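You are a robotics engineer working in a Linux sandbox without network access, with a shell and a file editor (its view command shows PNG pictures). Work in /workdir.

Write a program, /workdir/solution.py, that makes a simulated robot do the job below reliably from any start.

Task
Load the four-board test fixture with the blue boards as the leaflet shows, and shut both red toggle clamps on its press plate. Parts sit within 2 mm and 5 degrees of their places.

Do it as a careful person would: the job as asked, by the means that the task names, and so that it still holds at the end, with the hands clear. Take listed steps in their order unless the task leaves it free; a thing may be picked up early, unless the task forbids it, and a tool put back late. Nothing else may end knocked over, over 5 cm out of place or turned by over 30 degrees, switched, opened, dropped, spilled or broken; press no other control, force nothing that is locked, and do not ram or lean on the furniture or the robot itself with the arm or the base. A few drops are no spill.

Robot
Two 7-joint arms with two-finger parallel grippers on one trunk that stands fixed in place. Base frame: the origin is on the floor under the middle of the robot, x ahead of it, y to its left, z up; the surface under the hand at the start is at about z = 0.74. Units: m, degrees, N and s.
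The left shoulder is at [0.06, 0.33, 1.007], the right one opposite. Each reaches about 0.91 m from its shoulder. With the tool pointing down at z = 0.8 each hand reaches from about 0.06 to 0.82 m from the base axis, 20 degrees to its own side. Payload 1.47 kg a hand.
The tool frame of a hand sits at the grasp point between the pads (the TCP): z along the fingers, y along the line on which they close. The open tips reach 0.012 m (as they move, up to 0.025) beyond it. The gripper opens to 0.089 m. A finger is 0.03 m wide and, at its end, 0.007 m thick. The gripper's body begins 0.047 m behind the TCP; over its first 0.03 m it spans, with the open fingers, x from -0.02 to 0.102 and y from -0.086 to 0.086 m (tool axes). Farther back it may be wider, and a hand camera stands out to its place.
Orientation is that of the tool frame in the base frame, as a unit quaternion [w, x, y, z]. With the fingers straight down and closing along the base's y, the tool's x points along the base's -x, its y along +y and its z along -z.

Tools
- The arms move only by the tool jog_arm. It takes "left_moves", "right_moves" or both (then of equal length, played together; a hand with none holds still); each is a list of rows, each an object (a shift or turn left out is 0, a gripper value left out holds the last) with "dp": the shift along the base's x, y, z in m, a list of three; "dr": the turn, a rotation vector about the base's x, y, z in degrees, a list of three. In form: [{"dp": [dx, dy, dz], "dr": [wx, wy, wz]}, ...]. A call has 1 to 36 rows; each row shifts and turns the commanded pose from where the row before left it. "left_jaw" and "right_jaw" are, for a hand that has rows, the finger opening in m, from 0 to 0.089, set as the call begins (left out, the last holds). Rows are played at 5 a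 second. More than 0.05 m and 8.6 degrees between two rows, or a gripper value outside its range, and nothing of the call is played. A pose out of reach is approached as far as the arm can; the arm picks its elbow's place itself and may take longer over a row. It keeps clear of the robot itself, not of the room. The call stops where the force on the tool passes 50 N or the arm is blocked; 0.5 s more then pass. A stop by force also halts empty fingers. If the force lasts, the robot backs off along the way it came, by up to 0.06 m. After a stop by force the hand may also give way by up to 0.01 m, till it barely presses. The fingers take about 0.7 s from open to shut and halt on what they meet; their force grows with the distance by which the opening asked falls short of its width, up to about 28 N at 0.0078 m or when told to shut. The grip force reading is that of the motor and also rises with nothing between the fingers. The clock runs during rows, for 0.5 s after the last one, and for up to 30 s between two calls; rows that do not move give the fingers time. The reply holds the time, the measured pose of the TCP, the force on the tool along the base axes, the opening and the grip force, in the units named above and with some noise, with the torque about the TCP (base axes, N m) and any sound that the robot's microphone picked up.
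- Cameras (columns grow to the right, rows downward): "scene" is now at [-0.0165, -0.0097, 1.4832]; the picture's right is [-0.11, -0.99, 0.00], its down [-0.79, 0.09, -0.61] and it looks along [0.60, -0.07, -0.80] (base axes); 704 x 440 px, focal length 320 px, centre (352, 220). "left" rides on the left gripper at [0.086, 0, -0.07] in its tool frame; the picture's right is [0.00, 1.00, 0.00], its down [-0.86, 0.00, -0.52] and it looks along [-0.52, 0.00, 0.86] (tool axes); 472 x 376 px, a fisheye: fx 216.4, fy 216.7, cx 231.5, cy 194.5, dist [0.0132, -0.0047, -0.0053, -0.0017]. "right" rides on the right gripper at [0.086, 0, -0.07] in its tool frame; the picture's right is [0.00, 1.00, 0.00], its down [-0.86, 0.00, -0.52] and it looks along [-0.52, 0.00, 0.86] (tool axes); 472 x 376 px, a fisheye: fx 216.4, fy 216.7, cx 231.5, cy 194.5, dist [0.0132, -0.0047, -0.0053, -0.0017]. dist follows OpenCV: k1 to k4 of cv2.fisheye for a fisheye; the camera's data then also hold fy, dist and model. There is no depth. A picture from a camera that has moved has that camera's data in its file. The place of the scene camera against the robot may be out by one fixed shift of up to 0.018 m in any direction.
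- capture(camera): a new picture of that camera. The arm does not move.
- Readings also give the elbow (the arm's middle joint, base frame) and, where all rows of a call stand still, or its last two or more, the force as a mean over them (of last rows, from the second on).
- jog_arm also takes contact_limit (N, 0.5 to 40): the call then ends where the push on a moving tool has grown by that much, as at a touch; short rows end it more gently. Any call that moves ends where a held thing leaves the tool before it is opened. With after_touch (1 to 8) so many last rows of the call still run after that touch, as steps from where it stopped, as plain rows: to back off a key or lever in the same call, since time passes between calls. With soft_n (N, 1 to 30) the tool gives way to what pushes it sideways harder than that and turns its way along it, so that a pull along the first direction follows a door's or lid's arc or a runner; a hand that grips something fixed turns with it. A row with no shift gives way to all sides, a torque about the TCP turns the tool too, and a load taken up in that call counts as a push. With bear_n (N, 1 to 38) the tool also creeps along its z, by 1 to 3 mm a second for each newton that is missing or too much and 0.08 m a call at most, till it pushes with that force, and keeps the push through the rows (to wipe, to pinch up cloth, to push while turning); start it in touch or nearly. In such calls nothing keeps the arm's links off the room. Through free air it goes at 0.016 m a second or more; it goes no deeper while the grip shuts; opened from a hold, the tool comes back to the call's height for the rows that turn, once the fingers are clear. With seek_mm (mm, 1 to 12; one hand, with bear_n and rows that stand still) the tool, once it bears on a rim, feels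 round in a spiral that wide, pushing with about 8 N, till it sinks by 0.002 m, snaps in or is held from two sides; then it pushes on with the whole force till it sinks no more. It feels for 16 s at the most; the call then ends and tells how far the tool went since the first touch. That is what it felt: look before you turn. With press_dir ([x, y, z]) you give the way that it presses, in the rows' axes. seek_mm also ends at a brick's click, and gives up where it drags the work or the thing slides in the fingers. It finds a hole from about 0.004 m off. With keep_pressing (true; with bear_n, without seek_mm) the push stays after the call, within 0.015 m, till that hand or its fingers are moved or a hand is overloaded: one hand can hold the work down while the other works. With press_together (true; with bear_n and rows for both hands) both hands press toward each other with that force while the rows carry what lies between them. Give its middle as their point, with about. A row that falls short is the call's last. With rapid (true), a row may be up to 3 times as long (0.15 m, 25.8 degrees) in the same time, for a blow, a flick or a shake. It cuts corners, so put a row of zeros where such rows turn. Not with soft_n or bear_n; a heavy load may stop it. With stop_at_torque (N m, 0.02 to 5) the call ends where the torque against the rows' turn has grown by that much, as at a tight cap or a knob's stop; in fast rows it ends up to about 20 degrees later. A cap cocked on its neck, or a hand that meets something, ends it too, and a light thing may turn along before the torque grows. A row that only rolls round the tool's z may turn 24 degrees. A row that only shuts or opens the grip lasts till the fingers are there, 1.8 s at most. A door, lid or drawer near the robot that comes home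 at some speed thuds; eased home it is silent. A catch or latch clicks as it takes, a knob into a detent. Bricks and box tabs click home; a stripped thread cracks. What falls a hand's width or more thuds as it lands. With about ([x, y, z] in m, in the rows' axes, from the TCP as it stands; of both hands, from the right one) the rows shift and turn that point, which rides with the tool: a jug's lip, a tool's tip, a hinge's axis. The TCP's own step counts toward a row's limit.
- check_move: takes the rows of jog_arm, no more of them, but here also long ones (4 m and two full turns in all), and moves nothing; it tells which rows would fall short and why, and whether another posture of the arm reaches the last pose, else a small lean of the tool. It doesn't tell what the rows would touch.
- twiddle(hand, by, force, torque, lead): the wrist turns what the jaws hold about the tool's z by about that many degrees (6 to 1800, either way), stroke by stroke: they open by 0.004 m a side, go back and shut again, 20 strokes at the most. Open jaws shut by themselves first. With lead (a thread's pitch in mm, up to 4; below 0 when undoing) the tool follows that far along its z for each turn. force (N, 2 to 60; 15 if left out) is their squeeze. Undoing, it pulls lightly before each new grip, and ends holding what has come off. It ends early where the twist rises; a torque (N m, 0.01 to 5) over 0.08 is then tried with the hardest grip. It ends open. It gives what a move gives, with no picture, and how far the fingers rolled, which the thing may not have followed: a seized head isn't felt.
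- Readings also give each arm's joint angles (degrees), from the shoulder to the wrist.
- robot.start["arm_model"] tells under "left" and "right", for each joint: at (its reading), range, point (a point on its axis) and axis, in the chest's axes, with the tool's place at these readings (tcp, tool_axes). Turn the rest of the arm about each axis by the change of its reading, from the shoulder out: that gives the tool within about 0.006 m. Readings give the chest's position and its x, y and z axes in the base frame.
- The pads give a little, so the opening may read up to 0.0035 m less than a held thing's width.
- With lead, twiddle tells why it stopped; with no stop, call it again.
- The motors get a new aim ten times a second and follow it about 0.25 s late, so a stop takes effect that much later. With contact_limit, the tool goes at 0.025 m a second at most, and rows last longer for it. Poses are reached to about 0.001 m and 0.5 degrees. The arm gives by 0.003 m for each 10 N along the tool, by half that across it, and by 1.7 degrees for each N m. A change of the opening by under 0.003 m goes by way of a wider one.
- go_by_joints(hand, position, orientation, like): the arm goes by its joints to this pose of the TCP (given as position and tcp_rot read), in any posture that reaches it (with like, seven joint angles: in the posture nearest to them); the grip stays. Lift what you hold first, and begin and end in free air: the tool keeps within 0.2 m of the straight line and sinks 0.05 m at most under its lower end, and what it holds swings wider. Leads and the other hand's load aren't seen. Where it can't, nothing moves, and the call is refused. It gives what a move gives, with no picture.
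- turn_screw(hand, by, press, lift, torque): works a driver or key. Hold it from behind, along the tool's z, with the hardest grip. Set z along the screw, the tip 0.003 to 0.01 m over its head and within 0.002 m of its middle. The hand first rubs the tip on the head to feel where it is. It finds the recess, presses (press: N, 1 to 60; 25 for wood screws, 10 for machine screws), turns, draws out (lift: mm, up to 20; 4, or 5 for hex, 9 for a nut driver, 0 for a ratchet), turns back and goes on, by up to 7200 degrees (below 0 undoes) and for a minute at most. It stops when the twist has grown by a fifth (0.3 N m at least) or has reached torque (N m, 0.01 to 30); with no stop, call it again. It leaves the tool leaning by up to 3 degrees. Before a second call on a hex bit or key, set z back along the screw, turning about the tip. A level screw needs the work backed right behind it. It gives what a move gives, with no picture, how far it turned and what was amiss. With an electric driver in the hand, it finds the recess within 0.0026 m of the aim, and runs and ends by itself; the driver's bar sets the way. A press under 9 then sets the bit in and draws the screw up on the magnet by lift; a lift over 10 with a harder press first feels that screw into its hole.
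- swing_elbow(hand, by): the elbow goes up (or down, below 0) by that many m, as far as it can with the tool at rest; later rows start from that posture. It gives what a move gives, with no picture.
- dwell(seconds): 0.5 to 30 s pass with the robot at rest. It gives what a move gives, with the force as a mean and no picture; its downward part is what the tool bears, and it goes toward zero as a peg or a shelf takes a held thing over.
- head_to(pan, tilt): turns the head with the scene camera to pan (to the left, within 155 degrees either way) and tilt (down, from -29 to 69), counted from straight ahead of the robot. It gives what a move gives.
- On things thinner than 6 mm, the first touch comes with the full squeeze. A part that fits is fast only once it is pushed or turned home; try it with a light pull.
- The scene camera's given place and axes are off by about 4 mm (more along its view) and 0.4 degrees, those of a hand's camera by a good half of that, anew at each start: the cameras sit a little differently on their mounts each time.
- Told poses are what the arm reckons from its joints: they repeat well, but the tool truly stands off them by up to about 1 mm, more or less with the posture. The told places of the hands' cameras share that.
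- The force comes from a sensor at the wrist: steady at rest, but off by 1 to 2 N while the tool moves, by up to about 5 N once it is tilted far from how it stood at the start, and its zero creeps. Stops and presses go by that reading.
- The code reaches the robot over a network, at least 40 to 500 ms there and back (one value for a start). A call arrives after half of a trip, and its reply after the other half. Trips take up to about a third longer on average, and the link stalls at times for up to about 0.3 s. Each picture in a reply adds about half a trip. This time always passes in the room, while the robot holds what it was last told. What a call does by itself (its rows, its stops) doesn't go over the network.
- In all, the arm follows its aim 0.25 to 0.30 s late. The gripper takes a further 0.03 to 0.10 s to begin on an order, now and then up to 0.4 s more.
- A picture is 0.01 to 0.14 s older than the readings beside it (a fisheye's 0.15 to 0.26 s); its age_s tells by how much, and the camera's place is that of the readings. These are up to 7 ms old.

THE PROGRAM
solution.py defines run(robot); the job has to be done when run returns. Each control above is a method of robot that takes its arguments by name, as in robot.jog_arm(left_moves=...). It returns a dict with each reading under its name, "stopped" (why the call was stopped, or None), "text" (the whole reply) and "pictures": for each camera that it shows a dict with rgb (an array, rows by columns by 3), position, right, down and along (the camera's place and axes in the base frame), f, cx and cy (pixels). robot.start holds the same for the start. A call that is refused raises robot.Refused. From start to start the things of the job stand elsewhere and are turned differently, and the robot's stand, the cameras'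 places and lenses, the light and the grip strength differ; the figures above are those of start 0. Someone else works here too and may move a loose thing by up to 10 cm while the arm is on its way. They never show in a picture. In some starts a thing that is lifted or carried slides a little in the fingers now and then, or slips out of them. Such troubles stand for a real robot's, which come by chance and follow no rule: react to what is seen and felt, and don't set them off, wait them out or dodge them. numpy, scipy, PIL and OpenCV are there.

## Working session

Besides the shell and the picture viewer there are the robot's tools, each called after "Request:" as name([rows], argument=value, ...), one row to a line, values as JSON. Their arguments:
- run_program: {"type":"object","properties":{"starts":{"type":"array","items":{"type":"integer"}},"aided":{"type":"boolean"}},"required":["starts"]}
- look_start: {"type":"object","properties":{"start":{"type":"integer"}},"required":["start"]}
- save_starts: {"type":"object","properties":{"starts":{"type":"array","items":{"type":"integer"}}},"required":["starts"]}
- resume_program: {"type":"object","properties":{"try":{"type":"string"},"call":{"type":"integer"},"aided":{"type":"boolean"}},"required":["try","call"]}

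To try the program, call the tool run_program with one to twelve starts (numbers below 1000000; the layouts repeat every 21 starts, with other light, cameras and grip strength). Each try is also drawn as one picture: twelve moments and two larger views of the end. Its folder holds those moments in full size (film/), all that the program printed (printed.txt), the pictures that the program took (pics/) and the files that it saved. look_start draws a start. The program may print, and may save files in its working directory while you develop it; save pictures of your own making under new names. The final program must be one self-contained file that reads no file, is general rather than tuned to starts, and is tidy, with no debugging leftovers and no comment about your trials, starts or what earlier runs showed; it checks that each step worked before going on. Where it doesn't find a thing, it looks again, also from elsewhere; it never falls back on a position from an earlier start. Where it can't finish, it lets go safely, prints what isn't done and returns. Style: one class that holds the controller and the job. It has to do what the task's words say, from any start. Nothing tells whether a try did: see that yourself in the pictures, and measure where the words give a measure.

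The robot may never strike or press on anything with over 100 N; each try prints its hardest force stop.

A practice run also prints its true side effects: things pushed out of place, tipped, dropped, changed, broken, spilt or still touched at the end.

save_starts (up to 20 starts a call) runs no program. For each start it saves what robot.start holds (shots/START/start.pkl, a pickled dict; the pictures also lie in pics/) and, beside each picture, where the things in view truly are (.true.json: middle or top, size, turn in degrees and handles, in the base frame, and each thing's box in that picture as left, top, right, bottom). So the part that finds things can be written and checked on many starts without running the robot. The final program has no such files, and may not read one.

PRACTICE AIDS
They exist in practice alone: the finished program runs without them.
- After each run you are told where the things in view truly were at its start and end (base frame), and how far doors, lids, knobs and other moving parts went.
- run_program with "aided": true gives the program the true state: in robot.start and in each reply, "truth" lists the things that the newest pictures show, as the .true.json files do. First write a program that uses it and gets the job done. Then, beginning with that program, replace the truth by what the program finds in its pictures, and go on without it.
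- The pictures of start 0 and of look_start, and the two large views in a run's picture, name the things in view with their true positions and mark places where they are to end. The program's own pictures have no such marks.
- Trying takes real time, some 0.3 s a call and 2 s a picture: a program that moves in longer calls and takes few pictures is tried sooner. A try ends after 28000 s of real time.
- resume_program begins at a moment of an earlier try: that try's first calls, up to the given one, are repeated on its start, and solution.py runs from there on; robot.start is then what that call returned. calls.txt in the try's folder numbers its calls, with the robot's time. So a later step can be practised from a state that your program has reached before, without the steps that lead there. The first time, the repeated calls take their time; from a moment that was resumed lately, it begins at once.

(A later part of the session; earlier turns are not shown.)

View /workdir/pics/sheet0.png

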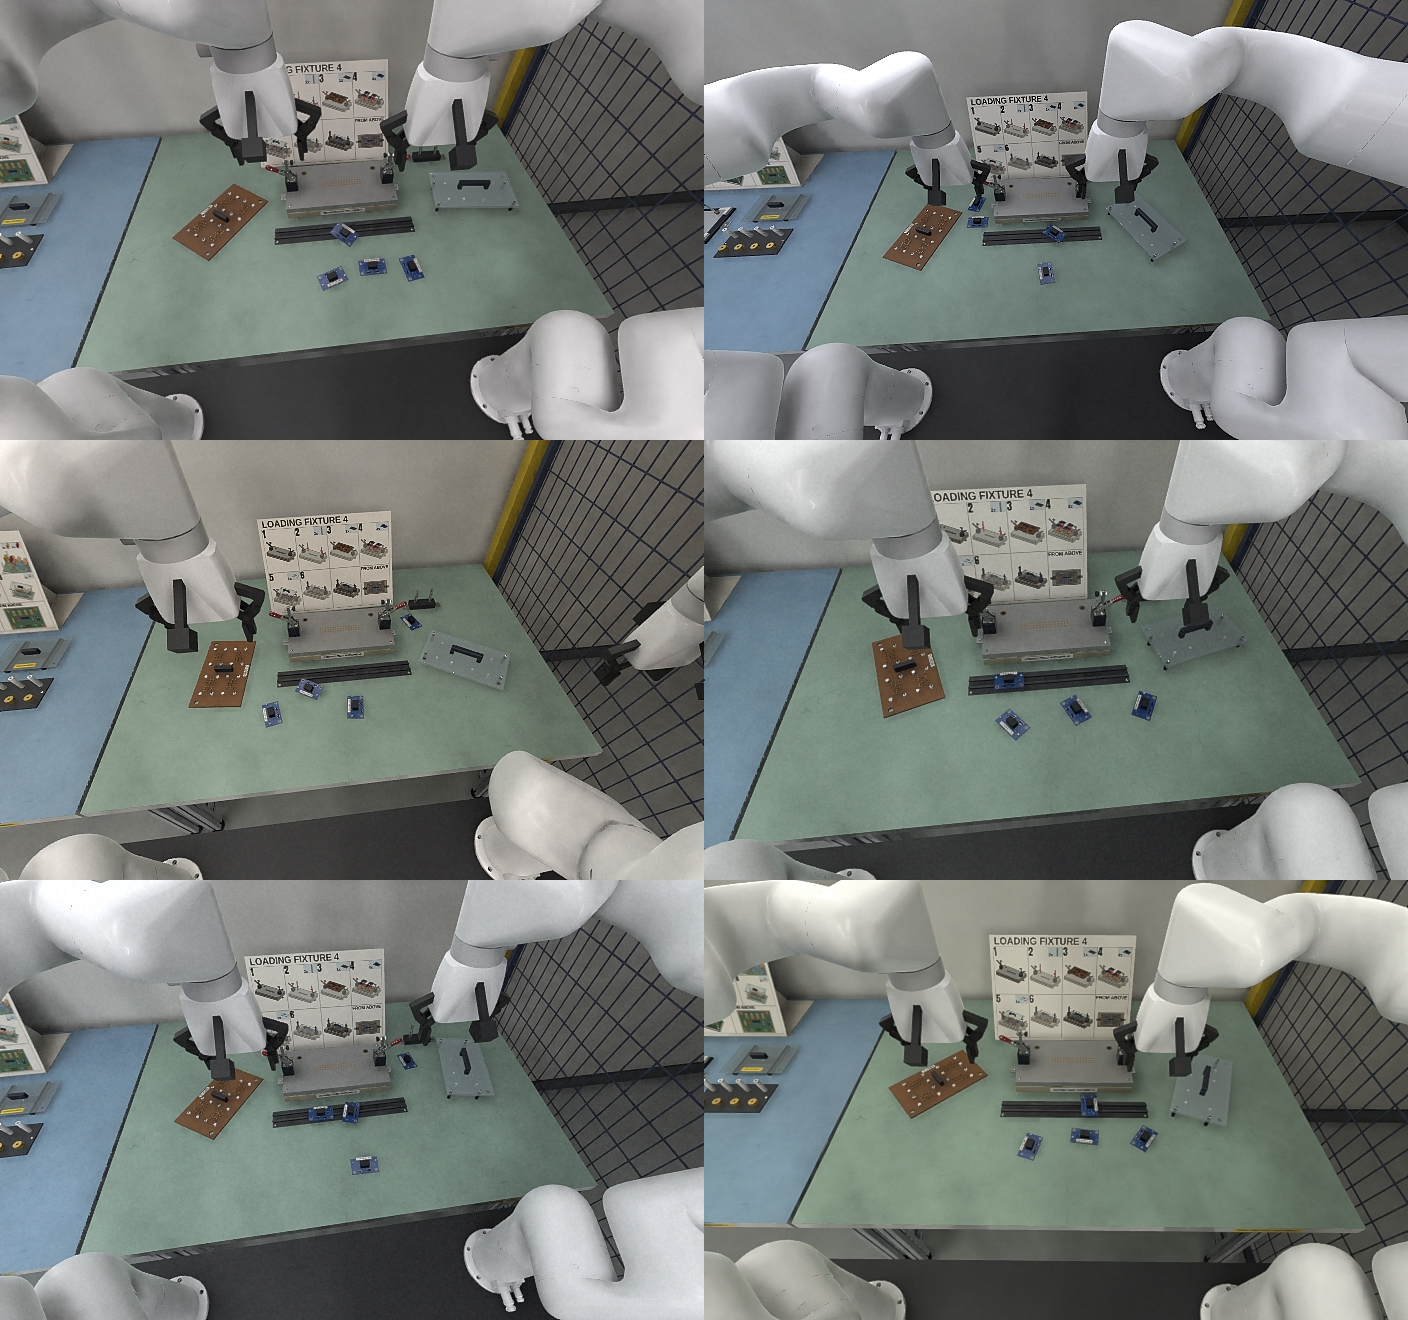

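Request:
look_start(start=5)

```text
time: 0.0
left_position: [0.4207, 0.1926, 1.0594]
left_tcp_rot: [0.0, 0.0, 1.0, 0.0]
left_contact_force: [0.0, 0.0, 0.0]
left_wrist_torque: [0.0, 0.0, 0.0]
left_grip_width: 0.0889
left_grip_force: 0.0
left_joint angles: [38.5, -18.8, -14.9, 120.1, -4.9, 78.2, -154.6]
left_elbow: [0.032, 0.37, 1.3012]
right_position: [0.4243, -0.1831, 1.0367]
right_tcp_rot: [-0.001, 0.0, 1.0, -0.001]
right_contact_force: [0.0, 0.0, 0.0]
right_wrist_torque: [0.0, 0.0, 0.0]
right_grip_width: 0.0889
right_grip_force: 0.0
right_joint angles: [81.5, -27.6, -48.8, 121.6, -20.8, 78.4, -139.3]
right_elbow: [0.0839, -0.4402, 1.283]
chest position: [0.0, 0.0001, 1.007]
chest axes: [[1.0, 0.0004, 0.0], [-0.0004, 1.0, 0.0], [0.0, 0.0, 1.0]]
head pan, tilt: [0.3, 51.1]
pictures: runs/003_start5/pics/000_scene.png, runs/003_start5/pics/000_right.png, runs/003_start5/pics/000_left.png
```

View /workdir/runs/003_start5/pics/000_scene.png

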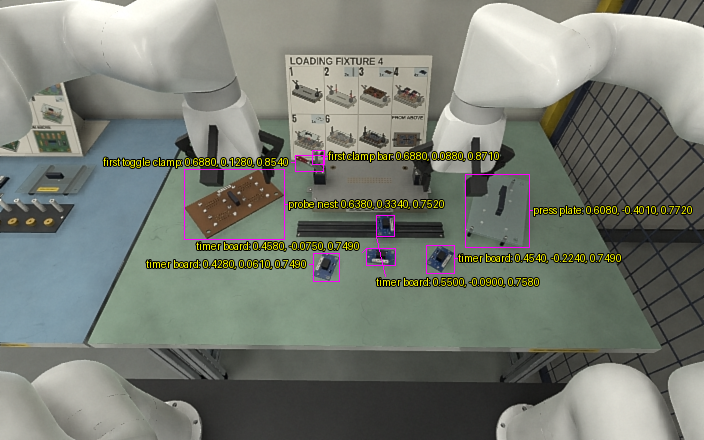

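```bash
cd /workdir; python3 -c "
from PIL import Image
im=Image.open('shots/5/pics/000_scene.png').crop((270,40,460,260)); im=im.resize((im.width*6,im.height*6),Image.LANCZOS); im.save('pics/z.png')"
```

```text
(no output)
```

View /workdir/pics/z.png

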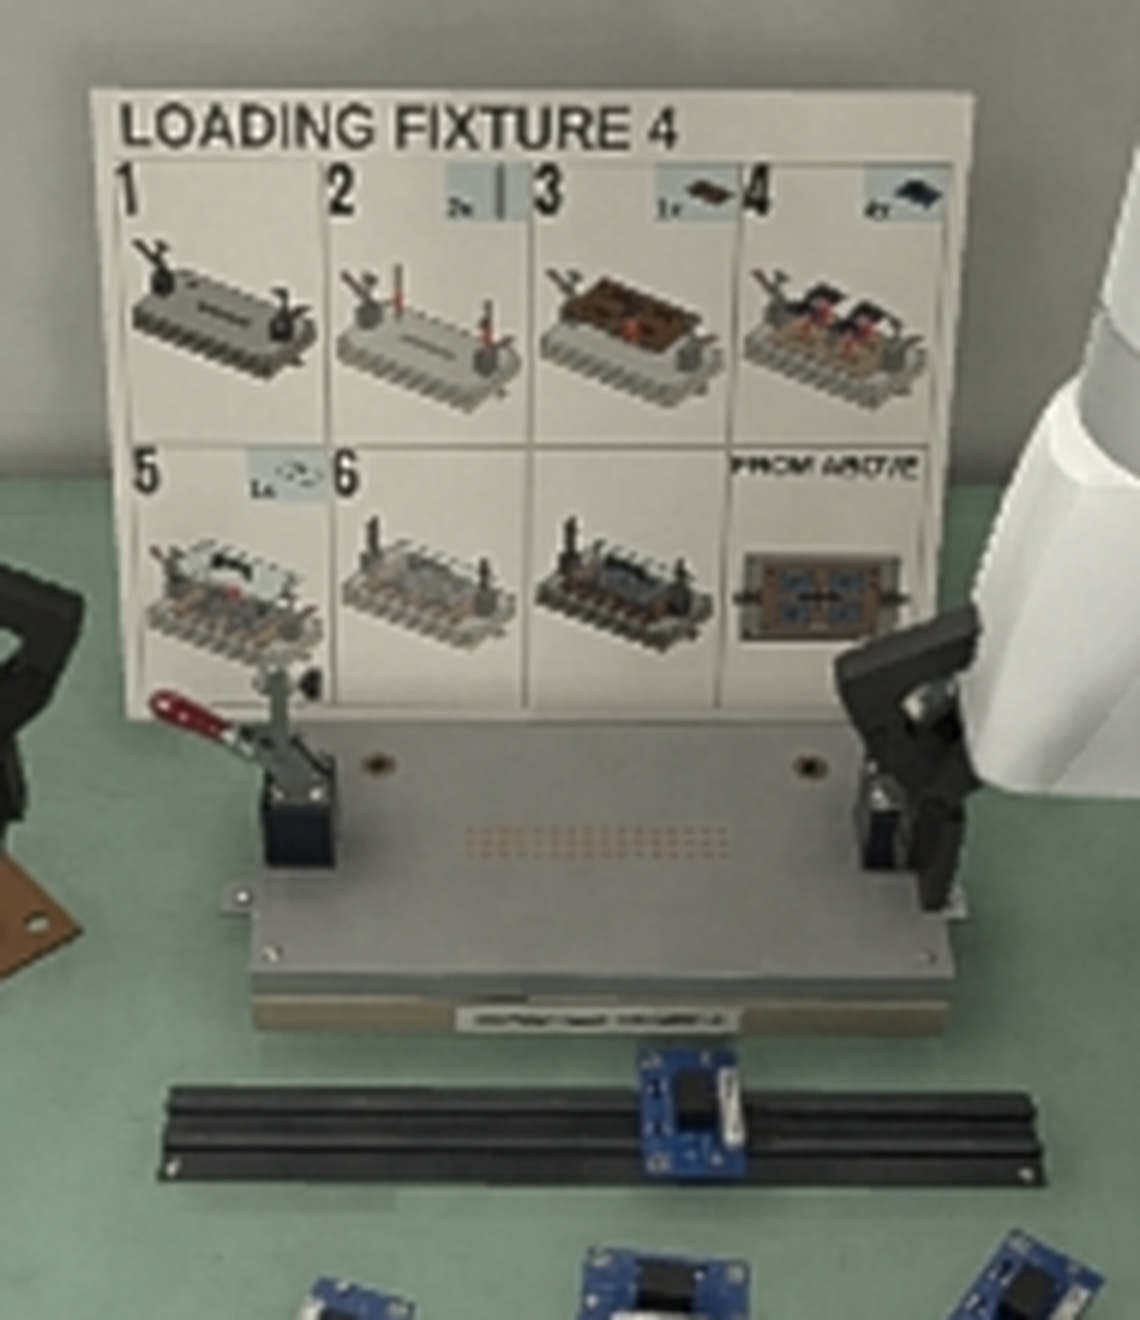

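```bash
cd /workdir; mkdir -p dev; cat > dev/base.py <<'EOF'
import numpy as np, pickle
from scipy.spatial.transform import Rotation as Rot
DOWN = np.array([[-1.,0,0],[0,1,0],[0,0,-1]])
def rz(a): return Rot.from_euler('z',a,degrees=True).as_matrix()
def ry(a): return Rot.from_euler('y',a,degrees=True).as_matrix()
def rx(a): return Rot.from_euler('x',a,degrees=True).as_matrix()
def qmat(q): return Rot.from_quat([q[1],q[2],q[3],q[0]]).as_matrix()
CAM=np.array([0.086,0,-0.07])
class B:
    def __init__(s,robot):
        s.r=robot; s.last=robot.start; s.n=0; s.log=[]
    def pose(s,h): return np.array(s.last[h+'_position']),qmat(s.last[h+'_tcp_rot'])
    def call(s,name,**k):
        r=getattr(s.r,name)(**k)
        if 'left_position' in r: s.last=r
        return r
    def rows(s,h,p,R,step=0.04,ang=8):
        p0,R0=s.pose(h)
        d=np.array(p)-p0; w=np.degrees(Rot.from_matrix(R@R0.T).as_rotvec())
        n=max(1,int(np.ceil(max(np.linalg.norm(d)/step,np.linalg.norm(w)/ang))))
        return [{'dp':list(map(float,d/n)),'dr':list(map(float,w/n))}]*n
    def move(s,h,p,R=None,step=0.04,ang=8,jaw=None,still=0,**k):
        if R is None: R=s.pose(h)[1]
        rows=s.rows(h,p,R,step,ang)+[{'dp':[0,0,0]}]*still
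        if jaw is not None: k[h+'_jaw']=jaw
        for i in range(0,len(rows),36):
            r=s.call('jog_arm',**{h+'_moves':rows[i:i+36]},**k)
            if r['stopped']: break
        p1,R1=s.pose(h)
        print(h,'t',r['time'],'at',p1,'err',np.round((p1-p)*1000,1),round(np.degrees(Rot.from_matrix(R1@R.T).magnitude()),2),'F',r[h+'_contact_force'],'w',r[h+'_grip_width'],'stop',r['stopped'],list(r.get('pictures',{})))
        return r
    def snap(s,cam,name):
        r=s.call('capture',camera=cam)
        p=r['pictures'][cam]
        d=dict(p); d['reading']={k:v for k,v in s.last.items() if k not in('pictures','text')}
        pickle.dump(d,open(name+'.pkl','wb'))
        return p
    def look(s,h,target,dist,R,name):
        along=R@np.array([-0.52,0,0.86]); along/=np.linalg.norm(along)
        c=np.array(target)-dist*along
        s.move(h,c-R@CAM,R,still=2)
        return s.snap(h,name)
EOF
cat > dev/e1.py <<'EOF'
def run(robot):
    b=B(robot)
    F=np.array([0.688,-0.05,0.78])
    r=b.move('left',[0.40,0.40,1.08],DOWN)
    print(r['text']); print(r.keys())
    r=b.call('capture',camera='scene'); print(r['text']); print(r.keys())
    b.move('right',[0.55,-0.1,1.05],DOWN)
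    b.move('right',[0.70,-0.05,1.02],ry(-30)@DOWN,still=2); b.snap('right','leaf0')
    b.move('right',[0.70,-0.15,1.02],ry(-30)@DOWN,still=2); b.snap('right','leaf1')
    b.move('right',[0.68,-0.05,0.98],DOWN,still=2); b.snap('right','fix0')
    b.move('right',[0.68,-0.05,0.92],ry(20)@DOWN,still=2); b.snap('right','fix1')
    b.move('right',[0.68,-0.35,0.98],DOWN,still=2)
    b.move('right',[0.78,-0.35,0.88],DOWN,still=2); b.snap('right','post0')
    b.move('right',[0.61,-0.40,0.88],ry(20)@DOWN,still=2); b.snap('right','plate0')
    b.move('right',[0.47,-0.075,0.86],ry(20)@DOWN,still=2)
    b.move('right',[0.48,-0.075,0.80],ry(20)@DOWN,still=2); b.snap('right','board0')
    b.move('right',[0.47,-0.3,1.0],DOWN,still=2)
    b.move('left',[0.66,0.334,0.86],ry(20)@DOWN,still=2); b.snap('left','nest0')
EOF
cat dev/base.py dev/e1.py > solution.py
```

```text
(no output)
```

Request:
run_program(starts=[5], aided=true)

```text
start 5: the program ran to its end; ended at 32 s after 22 calls; force stops 0; side effects: none; picture: runs/004_start5/film.png
truly, at the start (base frame, m): guide post middle [0.808, -0.325, 0.78], turned 90.0 degrees; guide post middle [0.808, -0.375, 0.78], turned 90.0 degrees; probe nest middle [0.638, 0.334, 0.752], turned 131.0 degrees; timer board middle [0.458, -0.075, 0.749], turned 83.0 degrees; timer board middle [0.428, 0.061, 0.749], turned -18.0 degrees; timer board middle [0.55, -0.09, 0.758], turned -179.0 degrees; timer board middle [0.454, -0.224, 0.749], turned 144.0 degrees; press plate middle [0.608, -0.401, 0.772], turned 159.0 degrees; second clamp bar middle [0.688, -0.188, 0.871], turned to 88.0 degrees (shut 0.0, open 88.0); second toggle clamp middle [0.688, -0.227, 0.854], turned to 58.0 degrees (shut 0.0, open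 58.0); first clamp bar middle [0.688, 0.088, 0.871], turned to 88.0 degrees (shut 0.0, open 88.0); first toggle clamp middle [0.688, 0.128, 0.854], turned to 58.0 degrees (shut 0.0, open 58.0)
truly, at the end (base frame, m): guide post middle [0.808, -0.325, 0.78], turned 90.0 degrees; guide post middle [0.808, -0.375, 0.78], turned 90.0 degrees; probe nest middle [0.638, 0.334, 0.752], turned 131.0 degrees; timer board middle [0.458, -0.075, 0.749], turned 83.0 degrees; timer board middle [0.428, 0.061, 0.749], turned -18.0 degrees; timer board middle [0.55, -0.09, 0.758], turned -179.0 degrees; timer board middle [0.454, -0.224, 0.749], turned 144.0 degrees; press plate middle [0.608, -0.401, 0.772], turned 159.0 degrees; first toggle clamp middle [0.688, 0.128, 0.854], turned to 58.0 degrees (shut 0.0, open 58.0); first clamp bar middle [0.688, 0.088, 0.871], turned to 88.0 degrees (shut 0.0, open 88.0); second toggle clamp middle [0.688, -0.227, 0.854], turned to 58.0 degrees (shut 0.0, open 58.0); second clamp bar middle [0.688, -0.188, 0.871], turned to 88.0 degrees (shut 0.0, open 88.0); leaflet middle [0.912, -0.016, 0.873], turned -90.0 degrees
truly, parts that move: second clamp bar turns from 0 (shut) to 88 (open) degrees: 88 at the start, 88 to 88 on the way, 88 at the end; second toggle clamp turns from 0 (shut) to 58 (open) degrees: 58 at the start, 58 to 58 on the way, 58 at the end; first clamp bar turns from 0 (shut) to 88 (open) degrees: 88 at the start, 88 to 88 on the way, 88 at the end; first toggle clamp turns from 0 (shut) to 58 (open) degrees: 58 at the start, 58 to 58 on the way, 58 at the end
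0.01]
left_grip_width: 0.0889
left_grip_force: 0.0
left_joint angles: [33.1, -32.0, -33.1, 122.3, -16.7, 85.5, -174.6]
left_elbow: [-0.023, 0.4181, 1.2791]
right_position: [0.4243, -0.1834, 1.0366]
right_tcp_rot: [-0.001, 0.0, 1.0, -0.001]
right_contact_force: [0.0, -0.5, 0.1]
right_wrist_torque: [0.08, 0.0, -0.01]
right_grip_width: 0.0889
right_grip_force: 0.1
right_joint angles: [81.6, -27.6, -48.8, 121.6, -20.8, 78.3, -139.4]
right_elbow: [0.0839, -0.4402, 1.283]
left joints allow a turn about the tool's z of: [60.0, -360.0]
chest position: [0.0, -0.0, 1.007]
chest axes: [[1.0, 0.0, 0.0], [0.0, 1.0, 0.0001], [0.0, -0.0001, 1.0]]
head pan, tilt: [0.3, 51.1]
dict_keys(['stopped', 'text', 'time', 'left_position', 'left_tcp_rot', 'left_contact_force', 'left_wrist_torque', 'left_grip_width', 'left_grip_force', 'left_joint angles', 'left_elbow', 'right_position', 'right_tcp_rot', 'right_contact_force', 'right_wrist_torque', 'right_grip_width', 'right_grip_force', 'right_joint angles', 'right_elbow', "left joints allow a turn about the tool's z of", 'chest position', 'chest axes', 'head pan, tilt', 'truth', 'pictures'])
taken
dict_keys(['stopped', 'text', 'taken', 'truth', 'pictures'])
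right t 4.3 at [ 0.5491 -0.1005  1.0506] err [-0.9 -0.5  0.6] 0.11 F [0.2, -0.2, -0.1] w 0.0889 stop None []
right t 7.1 at [ 0.7011 -0.049   1.0199] err [ 1.1  1.  -0.1] 0.29 F [-0.1, -0.4, 0.0] w 0.0889 stop None []
right t 9.1 at [ 0.7001 -0.1503  1.0202] err [ 0.1 -0.3  0.2] 0.16 F [-0.3, -0.5, 0.0] w 0.0889 stop None []
right t 11.2 at [ 0.6797 -0.0496  0.9788] err [-0.3  0.4 -1.2] 0.11 F [-0.2, 0.0, 0.1] w 0.0889 stop None []
right t 12.3 at [ 0.6794 -0.0495  0.9742] err [-0.6  0.5 54.2] 18.05 F [0.0, -0.5, 0.2] w 0.0889 stop None []
right t 15.3 at [ 0.6799 -0.3504  0.9796] err [-0.1 -0.4 -0.4] 0.43 F [-0.2, 0.0, 0.2] w 0.0889 stop None []
right t 17.6 at [ 0.7713 -0.3505  0.8886] err [-8.7 -0.5  8.6] 0.26 F [0.0, 0.0, 0.3] w 0.0889 stop None []
right t 20.8 at [ 0.6096 -0.3996  0.8783] err [-0.4  0.4 -1.7] 0.12 F [0.0, 0.0, 0.1] w 0.0889 stop None []
right t 24.0 at [ 0.4703 -0.0748  0.8606] err [0.3 0.2 0.6] 0.19 F [0.1, -0.1, -0.1] w 0.0889 stop None []
right t 25.5 at [ 0.48   -0.0751  0.8001] err [ 0.  -0.1  0.1] 0.19 F [0.1, 0.0, 0.3] w 0.0889 stop None []
right t 28.5 at [ 0.4689 -0.3003  1.    ] err [-1.1 -0.3  0. ] 0.36 F [0.1, -0.3, -0.1] w 0.0889 stop None []
left t 31.4 at [0.6606 0.3343 0.8604] err [0.6 0.3 0.4] 0.24 F [-0.2, -0.2, 0.1] w 0.0889 stop None []
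```

```bash
cd /workdir; ls -R runs/004_start5; cat runs/004_start5/calls.txt; head -30 runs/004_start5/printed.txt; cat > dev/mont.py <<'EOF'
import sys,pickle,numpy as np
from PIL import Image
def load(f):
    if f.endswith('pkl'): return Image.fromarray(pickle.load(open(f,'rb'))['rgb'])
    return Image.open(f).convert('RGB')
def mont(files,out,scale=2,cols=2,crop=None):
    ims=[load(f) for f in files]
    if crop: ims=[i.crop(crop) for i in ims]
    ims=[i.resize((int(i.width*scale),int(i.height*scale)),Image.BICUBIC) for i in ims]
    w=max(i.width for i in ims);h=max(i.height for i in ims)
    cols=min(cols,len(ims))
    W=Image.new('RGB',(w*cols,h*((len(ims)+cols-1)//cols)))
    for k,i in enumerate(ims): W.paste(i,((k%cols)*w,(k//cols)*h))
    W.save(out)
if __name__=='__main__':
    a=sys.argv[1:]; crop=None
    if a[0].startswith('c'): crop=tuple(map(int,a[0][1:].split(','))); a=a[1:]
    mont(a[2:],'/workdir/pics/m.png',float(a[0]),int(a[1]),crop)
EOF
```

```text
runs/004_start5:
board0.pkl
calls.txt
film
film.png
fix0.pkl
fix1.pkl
leaf0.pkl
leaf1.pkl
nest0.pkl
pics
plate0.pkl
post0.pkl
printed.txt
solution.py

runs/004_start5/film:
00_0s.png
01_2s.png
02_2s.png
03_7s.png
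04_12s.png
05_12s.png
06_18s.png
07_18s.png
08_24s.png
09_31s.png
10_31s.png
11_32s.png

runs/004_start5/pics:
000_left.json
000_left.png
000_right.json
000_right.png
000_scene.json
000_scene.png
002_scene.json
002_scene.png
006_right.json
006_right.png
008_right.json
008_right.png
010_right.json
010_right.png
013_right.json
013_right.png
017_right.json
017_right.png
019_right.json
019_right.png
023_right.json
023_right.png
027_left.json
027_left.png
1 1.8 s jog_arm
2 2.0 s capture
3 4.3 s jog_arm
4 7.1 s jog_arm
5 7.3 s capture
6 9.1 s jog_arm
7 9.2 s capture
8 11.2 s jog_arm
9 11.3 s capture
10 12.3 s jog_arm
11 12.4 s capture
12 15.3 s jog_arm
13 17.6 s jog_arm
14 17.8 s capture
15 20.8 s jog_arm
16 21.0 s capture
17 24.0 s jog_arm
18 25.5 s jog_arm
19 25.6 s capture
20 28.5 s jog_arm
21 31.4 s jog_arm
22 31.6 s capture
left t 1.8 at [0.4003 0.3996 1.0796] err [ 0.3 -0.4 -0.4] 0.16 F [-0.1, -0.2, -0.3] w 0.0889 stop None []
time: 1.8
left_position: [0.4003, 0.3996, 1.0796]
left_tcp_rot: [0.0, 0.001, 1.0, -0.001]
left_contact_force: [-0.1, -0.2, -0.3]
left_wrist_torque: [0.02, -0.01, 0.01]
left_grip_width: 0.0889
left_grip_force: 0.0
left_joint angles: [33.1, -32.0, -33.1, 122.3, -16.7, 85.5, -174.6]
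left_elbow: [-0.023, 0.4181, 1.2791]
right_position: [0.4243, -0.1834, 1.0366]
right_tcp_rot: [-0.001, 0.0, 1.0, -0.001]
right_contact_force: [0.0, -0.5, 0.1]
right_wrist_torque: [0.08, 0.0, -0.01]
right_grip_width: 0.0889
right_grip_force: 0.1
right_joint angles: [81.6, -27.6, -48.8, 121.6, -20.8, 78.3, -139.4]
right_elbow: [0.0839, -0.4402, 1.283]
left joints allow a turn about the tool's z of: [60.0, -360.0]
chest position: [0.0, -0.0, 1.007]
chest axes: [[1.0, 0.0, 0.0], [0.0, 1.0, 0.0001], [0.0, -0.0001, 1.0]]
head pan, tilt: [0.3, 51.1]
dict_keys(['stopped', 'text', 'time', 'left_position', 'left_tcp_rot', 'left_contact_force', 'left_wrist_torque', 'left_grip_width', 'left_grip_force', 'left_joint angles', 'left_elbow', 'right_position', 'right_tcp_rot', 'right_contact_force', 'right_wrist_torque', 'right_grip_width', 'right_grip_force', 'right_joint angles', 'right_elbow', "left joints allow a turn about the tool's z of", 'chest position', 'chest axes', 'head pan, tilt', 'truth', 'pictures'])
taken
dict_keys(['stopped', 'text', 'taken', 'truth', 'pictures'])
right t 4.3 at [ 0.5491 -0.1005  1.0506] err [-0.9 -0.5  0.6] 0.11 F [0.2, -0.2, -0.1] w 0.0889 stop None []
right t 7.1 at [ 0.7011 -0.049   1.0199] err [ 1.1  1.  -0.1] 0.29 F [-0.1, -0.4, 0.0] w 0.0889 stop None []
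right t 9.1 at [ 0.7001 -0.1503  1.0202] err [ 0.1 -0.3  0.2] 0.16 F [-0.3, -0.5, 0.0] w 0.0889 stop None []
right t 11.2 at [ 0.6797 -0.0496  0.9788] err [-0.3  0.4 -1.2] 0.11 F [-0.2, 0.0, 0.1] w 0.0889 stop None []
right t 12.3 at [ 0.6794 -0.0495  0.9742] err [-0.6  0.5 54.2] 18.05 F [0.0, -0.5, 0.2] w 0.0889 stop None []
```

```bash
cd /workdir; R=runs/004_start5; python3 dev/mont.py 1.6 2 $R/leaf0.pkl $R/fix0.pkl $R/post0.pkl $R/plate0.pkl $R/board0.pkl $R/nest0.pkl
```

```text
(no output)
```

View /workdir/pics/m.png

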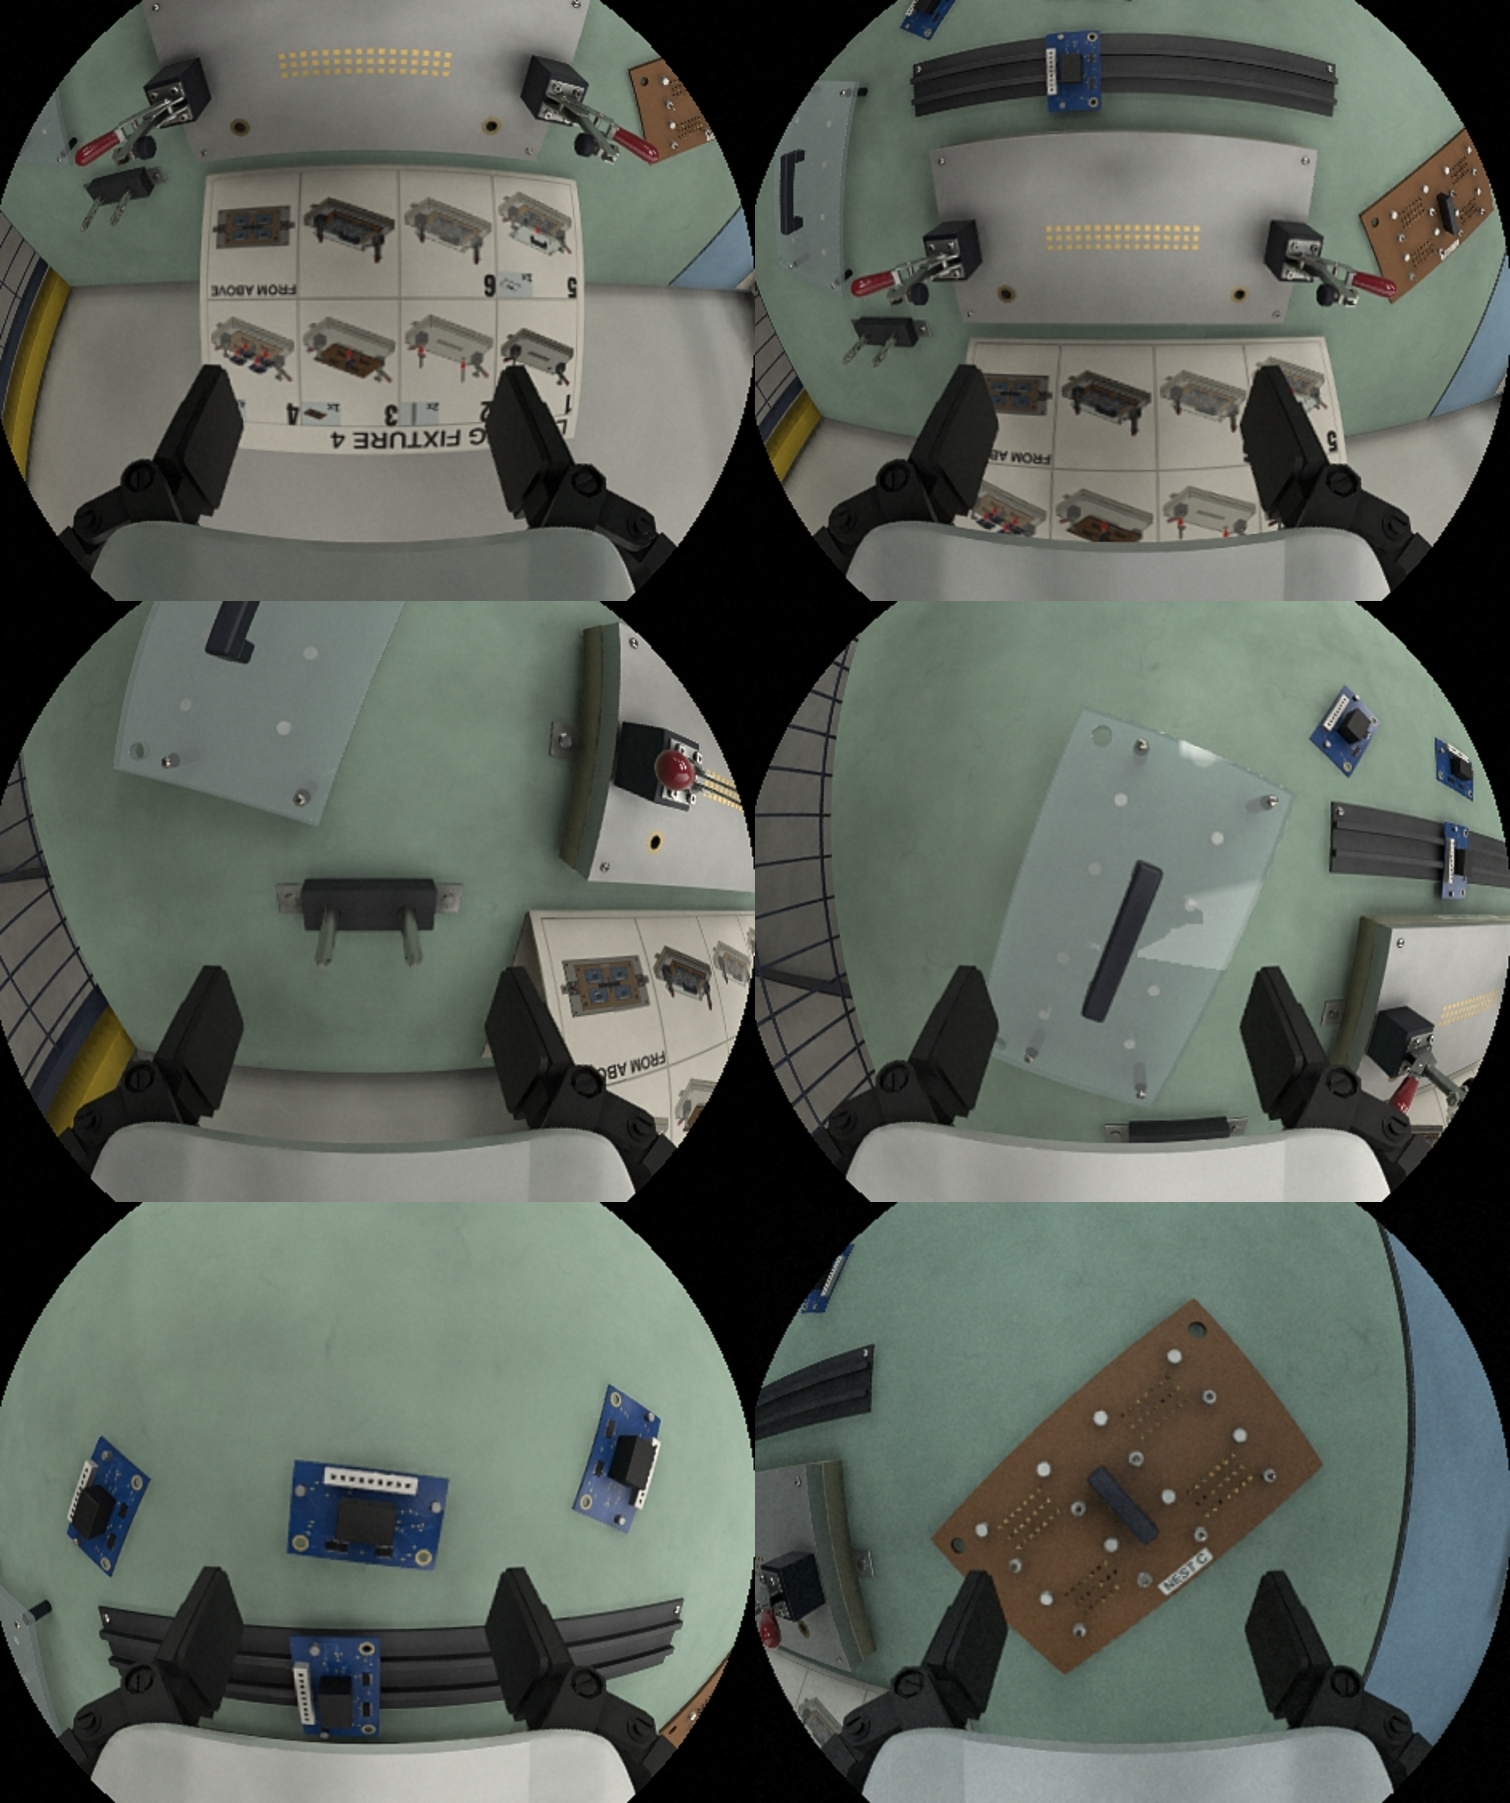

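```bash
cd /workdir; cat > dev/e2.py <<'EOF'
def run(robot):
    b=B(robot)
    b.move('left',[0.40,0.40,1.05],DOWN)
    b.move('right',[0.6,-0.1,1.05],DOWN)
    # leaflet
    for i,(y,z) in enumerate([(0.14,1.0),(0.04,1.0),(-0.06,1.0),(-0.07,0.92),(0.03,0.92)]):
        b.move('right',[0.79,y*0.8,z],ry(-40)@DOWN,still=2); b.snap('right',f'leaf{i}')
    b.move('right',[0.70,0.0,0.95],ry(-20)@DOWN)
    b.move('right',[0.69,0.0,0.84],DOWN,still=2); b.snap('right','fix0')
    b.move('right',[0.66,0.0,0.93],DOWN,still=2); b.snap('right','fix1')
    b.move('right',[0.64,-0.10,0.95],DOWN,still=2); b.snap('right','fix2')
    b.move('right',[0.60,-0.16,0.93],ry(-30)@DOWN,still=2); b.snap('right','clamp0')
    b.move('right',[0.61,-0.17,0.86],ry(-35)@DOWN,still=2); b.snap('right','clamp1')
    b.move('right',[0.60,-0.2,0.95],ry(-30)@DOWN)
    b.move('right',[0.76,-0.3,0.92],ry(-30)@DOWN)
    b.move('right',[0.77,-0.3,0.85],ry(-30)@DOWN,still=2); b.snap('right','post0')
    b.move('right',[0.60,-0.33,0.92],DOWN)
    b.move('right',[0.53,-0.337,0.88],ry(20)@DOWN,still=2); b.snap('right','plate0')
    b.move('right',[0.50,-0.337,0.88],rz(90)@ry(20)@DOWN,still=2); b.snap('right','plate1')
    b.move('right',[0.502,-0.337,0.85],rz(118)@DOWN,still=2); b.snap('right','plate2')
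    b.move('right',[0.502,-0.337,0.85],rz(28)@DOWN,still=2); b.snap('right','plate3')
    b.move('right',[0.44,-0.337,0.85],ry(-35)@DOWN,still=2); b.snap('right','plate4')
    b.move('right',[0.358,-0.1,0.9],DOWN,still=2)
    for i,a in enumerate([0,45,98,140]):
        b.move('right',[0.358,-0.006,0.79],rz(a)@DOWN,still=2); b.snap('right',f'board{i}')
    b.move('right',[0.37,-0.006,0.785],rz(98)@ry(25)@DOWN,still=2); b.snap('right',f'board4')
    b.move('right',[0.358,-0.006,0.80],rz(98)@ry(-30)@DOWN,still=2); b.snap('right',f'board5')
    b.move('right',[0.358,-0.006,0.80],rz(8)@ry(-30)@DOWN,still=2); b.snap('right',f'board6')
    b.move('right',[0.40,-0.3,1.0],DOWN)
    b.move('left',[0.55,0.39,0.85],ry(25)@DOWN,still=2); b.snap('left','nest0')
    for i,a in enumerate([-22,-67,-112,-202]):
        b.move('left',[0.525,0.39,0.81],rz(a)@DOWN,still=2); b.snap('left',f'nest{i+1}')
        if a==-112:
            b.move('left',[0.525,0.39,0.81],rz(a)@ry(-30)@DOWN,still=2); b.snap('left',f'nest5')
            b.move('left',[0.525,0.39,0.81],rz(a)@ry(30)@DOWN,still=2); b.snap('left',f'nest6')
EOF
cat dev/base.py dev/e2.py > solution.py
```

```text
(no output)
```

Request:
run_program(starts=[1])

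```text
start 1: the program ran to its end; ended at 90 s after 68 calls; force stops 0; side effects: none; picture: runs/005_start1/film.png
truly, at the start (base frame, m): guide post middle [0.758, -0.275, 0.78], turned 90.0 degrees; guide post middle [0.758, -0.325, 0.78], turned 90.0 degrees; probe nest middle [0.525, 0.39, 0.752], turned 158.0 degrees; timer board middle [0.564, 0.221, 0.749], turned -91.0 degrees; timer board middle [0.358, -0.006, 0.749], turned 8.0 degrees; timer board middle [0.649, 0.233, 0.749], turned -17.0 degrees; timer board middle [0.496, -0.04, 0.758], turned -130.0 degrees; press plate middle [0.502, -0.337, 0.772], turned -152.0 degrees; first clamp bar middle [0.638, 0.138, 0.871], turned to 88.0 degrees (shut 0.0, open 88.0); first toggle clamp middle [0.638, 0.178, 0.854], turned to 58.0 degrees (shut 0.0, open 58.0); second clamp bar middle [0.638, -0.138, 0.871], turned to 88.0 degrees (shut 0.0, open 88.0); second toggle clamp middle [0.638, -0.177, 0.854], turned to 58.0 degrees (shut 0.0, open 58.0)
truly, at the end (base frame, m): guide post middle [0.758, -0.275, 0.78], turned 90.0 degrees; guide post middle [0.758, -0.325, 0.78], turned 90.0 degrees; probe nest middle [0.525, 0.39, 0.752], turned 158.0 degrees; timer board middle [0.564, 0.221, 0.749], turned -91.0 degrees; timer board middle [0.358, -0.006, 0.749], turned 8.0 degrees; timer board middle [0.649, 0.233, 0.749], turned -17.0 degrees; timer board middle [0.496, -0.04, 0.758], turned -130.0 degrees; press plate middle [0.502, -0.337, 0.772], turned -152.0 degrees; first toggle clamp middle [0.638, 0.178, 0.854], turned to 58.0 degrees (shut 0.0, open 58.0); second toggle clamp middle [0.638, -0.177, 0.854], turned to 58.0 degrees (shut 0.0, open 58.0);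 second clamp bar middle [0.638, -0.138, 0.871], turned to 88.0 degrees (shut 0.0, open 88.0); first clamp bar middle [0.638, 0.138, 0.871], turned to 88.0 degrees (shut 0.0, open 88.0)
truly, parts that move: first clamp bar turns from 0 (shut) to 88 (open) degrees: 88 at the start, 88 to 88 on the way, 88 at the end; first toggle clamp turns from 0 (shut) to 58 (open) degrees: 58 at the start, 58 to 58 on the way, 58 at the end; second clamp bar turns from 0 (shut) to 88 (open) degrees: 88 at the start, 88 to 88 on the way, 88 at the end; second toggle clamp turns from 0 (shut) to 58 (open) degrees: 58 at the start, 58 to 58 on the way, 58 at the end
362  0.8789] err [13.1  0.8 -1.1] 40.78 F [-0.3, -0.3, -0.2] w 0.0887 stop None []
right t 46.2 at [ 0.513  -0.3388  0.8785] err [11.  -1.8 28.5] 71.42 F [-0.2, 0.1, -0.3] w 0.0887 stop None []
right t 48.3 at [ 0.507  -0.3351  0.862 ] err [ 5.   1.9 12. ] 13.41 F [-0.3, 0.1, 0.0] w 0.0887 stop stopped in row 4 (right hand): the arm was blocked (upper arm on something outside); the commanded pose is now the measured one []
right t 50.8 at [ 0.5065 -0.3303  0.861 ] err [66.5  6.7 11. ] 56.7 F [0.2, -0.2, -0.2] w 0.0887 stop stopped in row 2 (right hand): the arm was blocked (upper arm on something outside); the commanded pose is now the measured one []
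right t 53.9 at [ 0.3582 -0.0999  0.9003] err [0.2 0.1 0.3] 0.23 F [-0.3, 0.0, -0.1] w 0.0887 stop None []
right t 56.0 at [ 0.358  -0.0064  0.79  ] err [ 0.  -0.4  0. ] 0.28 F [-0.2, 0.3, 0.2] w 0.0887 stop None []
right t 59.0 at [ 0.3576 -0.0056  0.7902] err [-0.4  0.4  0.2] 0.26 F [0.3, 0.1, 0.1] w 0.0887 stop None []
right t 61.8 at [ 0.3568 -0.0057  0.7897] err [-1.2  0.3 -0.3] 3.89 F [0.2, 0.0, 0.7] w 0.0887 stop None []
right t 63.3 at [ 0.3568 -0.0057  0.7896] err [-1.2  0.3 -0.4] 46.03 F [-0.4, -0.1, 0.2] w 0.0887 stop None []
right t 66.3 at [ 0.3667 -0.0062  0.7867] err [-3.3 -0.2  1.7] 2.56 F [-0.1, 0.0, 0.0] w 0.0887 stop None []
right t 67.9 at [ 0.3667 -0.0062  0.7866] err [  8.7  -0.2 -13.4] 52.76 F [-0.1, 0.0, 0.1] w 0.0887 stop None []
right t 72.2 at [ 0.3579 -0.006   0.7997] err [-0.1  0.  -0.3] 0.13 F [0.0, 0.5, 0.6] w 0.0887 stop None []
right t 75.1 at [ 0.3834 -0.1855  0.9233] err [-16.6 114.5 -76.7] 12.43 F [-0.1, 0.3, 0.5] w 0.0887 stop stopped in row 7 (right hand): the arm was blocked (upper arm on something outside); the commanded pose is now the measured one []
left t 77.8 at [0.5501 0.3899 0.8499] err [ 0.1 -0.1 -0.1] 0.18 F [0.3, 0.0, 0.2] w 0.0887 stop None []
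left t 80.7 at [0.5245 0.3899 0.8108] err [-0.5 -0.1  0.8] 0.3 F [0.3, 0.1, -0.2] w 0.0887 stop None []
left t 82.9 at [0.5253 0.3899 0.8101] err [ 0.3 -0.1  0.1] 30.02 F [0.1, 0.0, 0.1] w 0.0887 stop None []
left t 84.6 at [0.5253 0.39   0.8101] err [0.3 0.  0.1] 75.02 F [0.3, 0.2, 0.1] w 0.0887 stop None []
left t 86.1 at [0.5254 0.39   0.8101] err [0.4 0.  0.1] 79.96 F [0.1, 0.2, -0.1] w 0.0887 stop None []
left t 87.6 at [0.5255 0.3895 0.8097] err [ 0.5 -0.5 -0.3] 79.36 F [0.2, 0.0, -0.3] w 0.0887 stop None []
left t 89.3 at [0.5248 0.3898 0.81  ] err [-0.2 -0.2  0. ] 164.44 F [0.4, 0.2, -0.4] w 0.0887 stop None []
```

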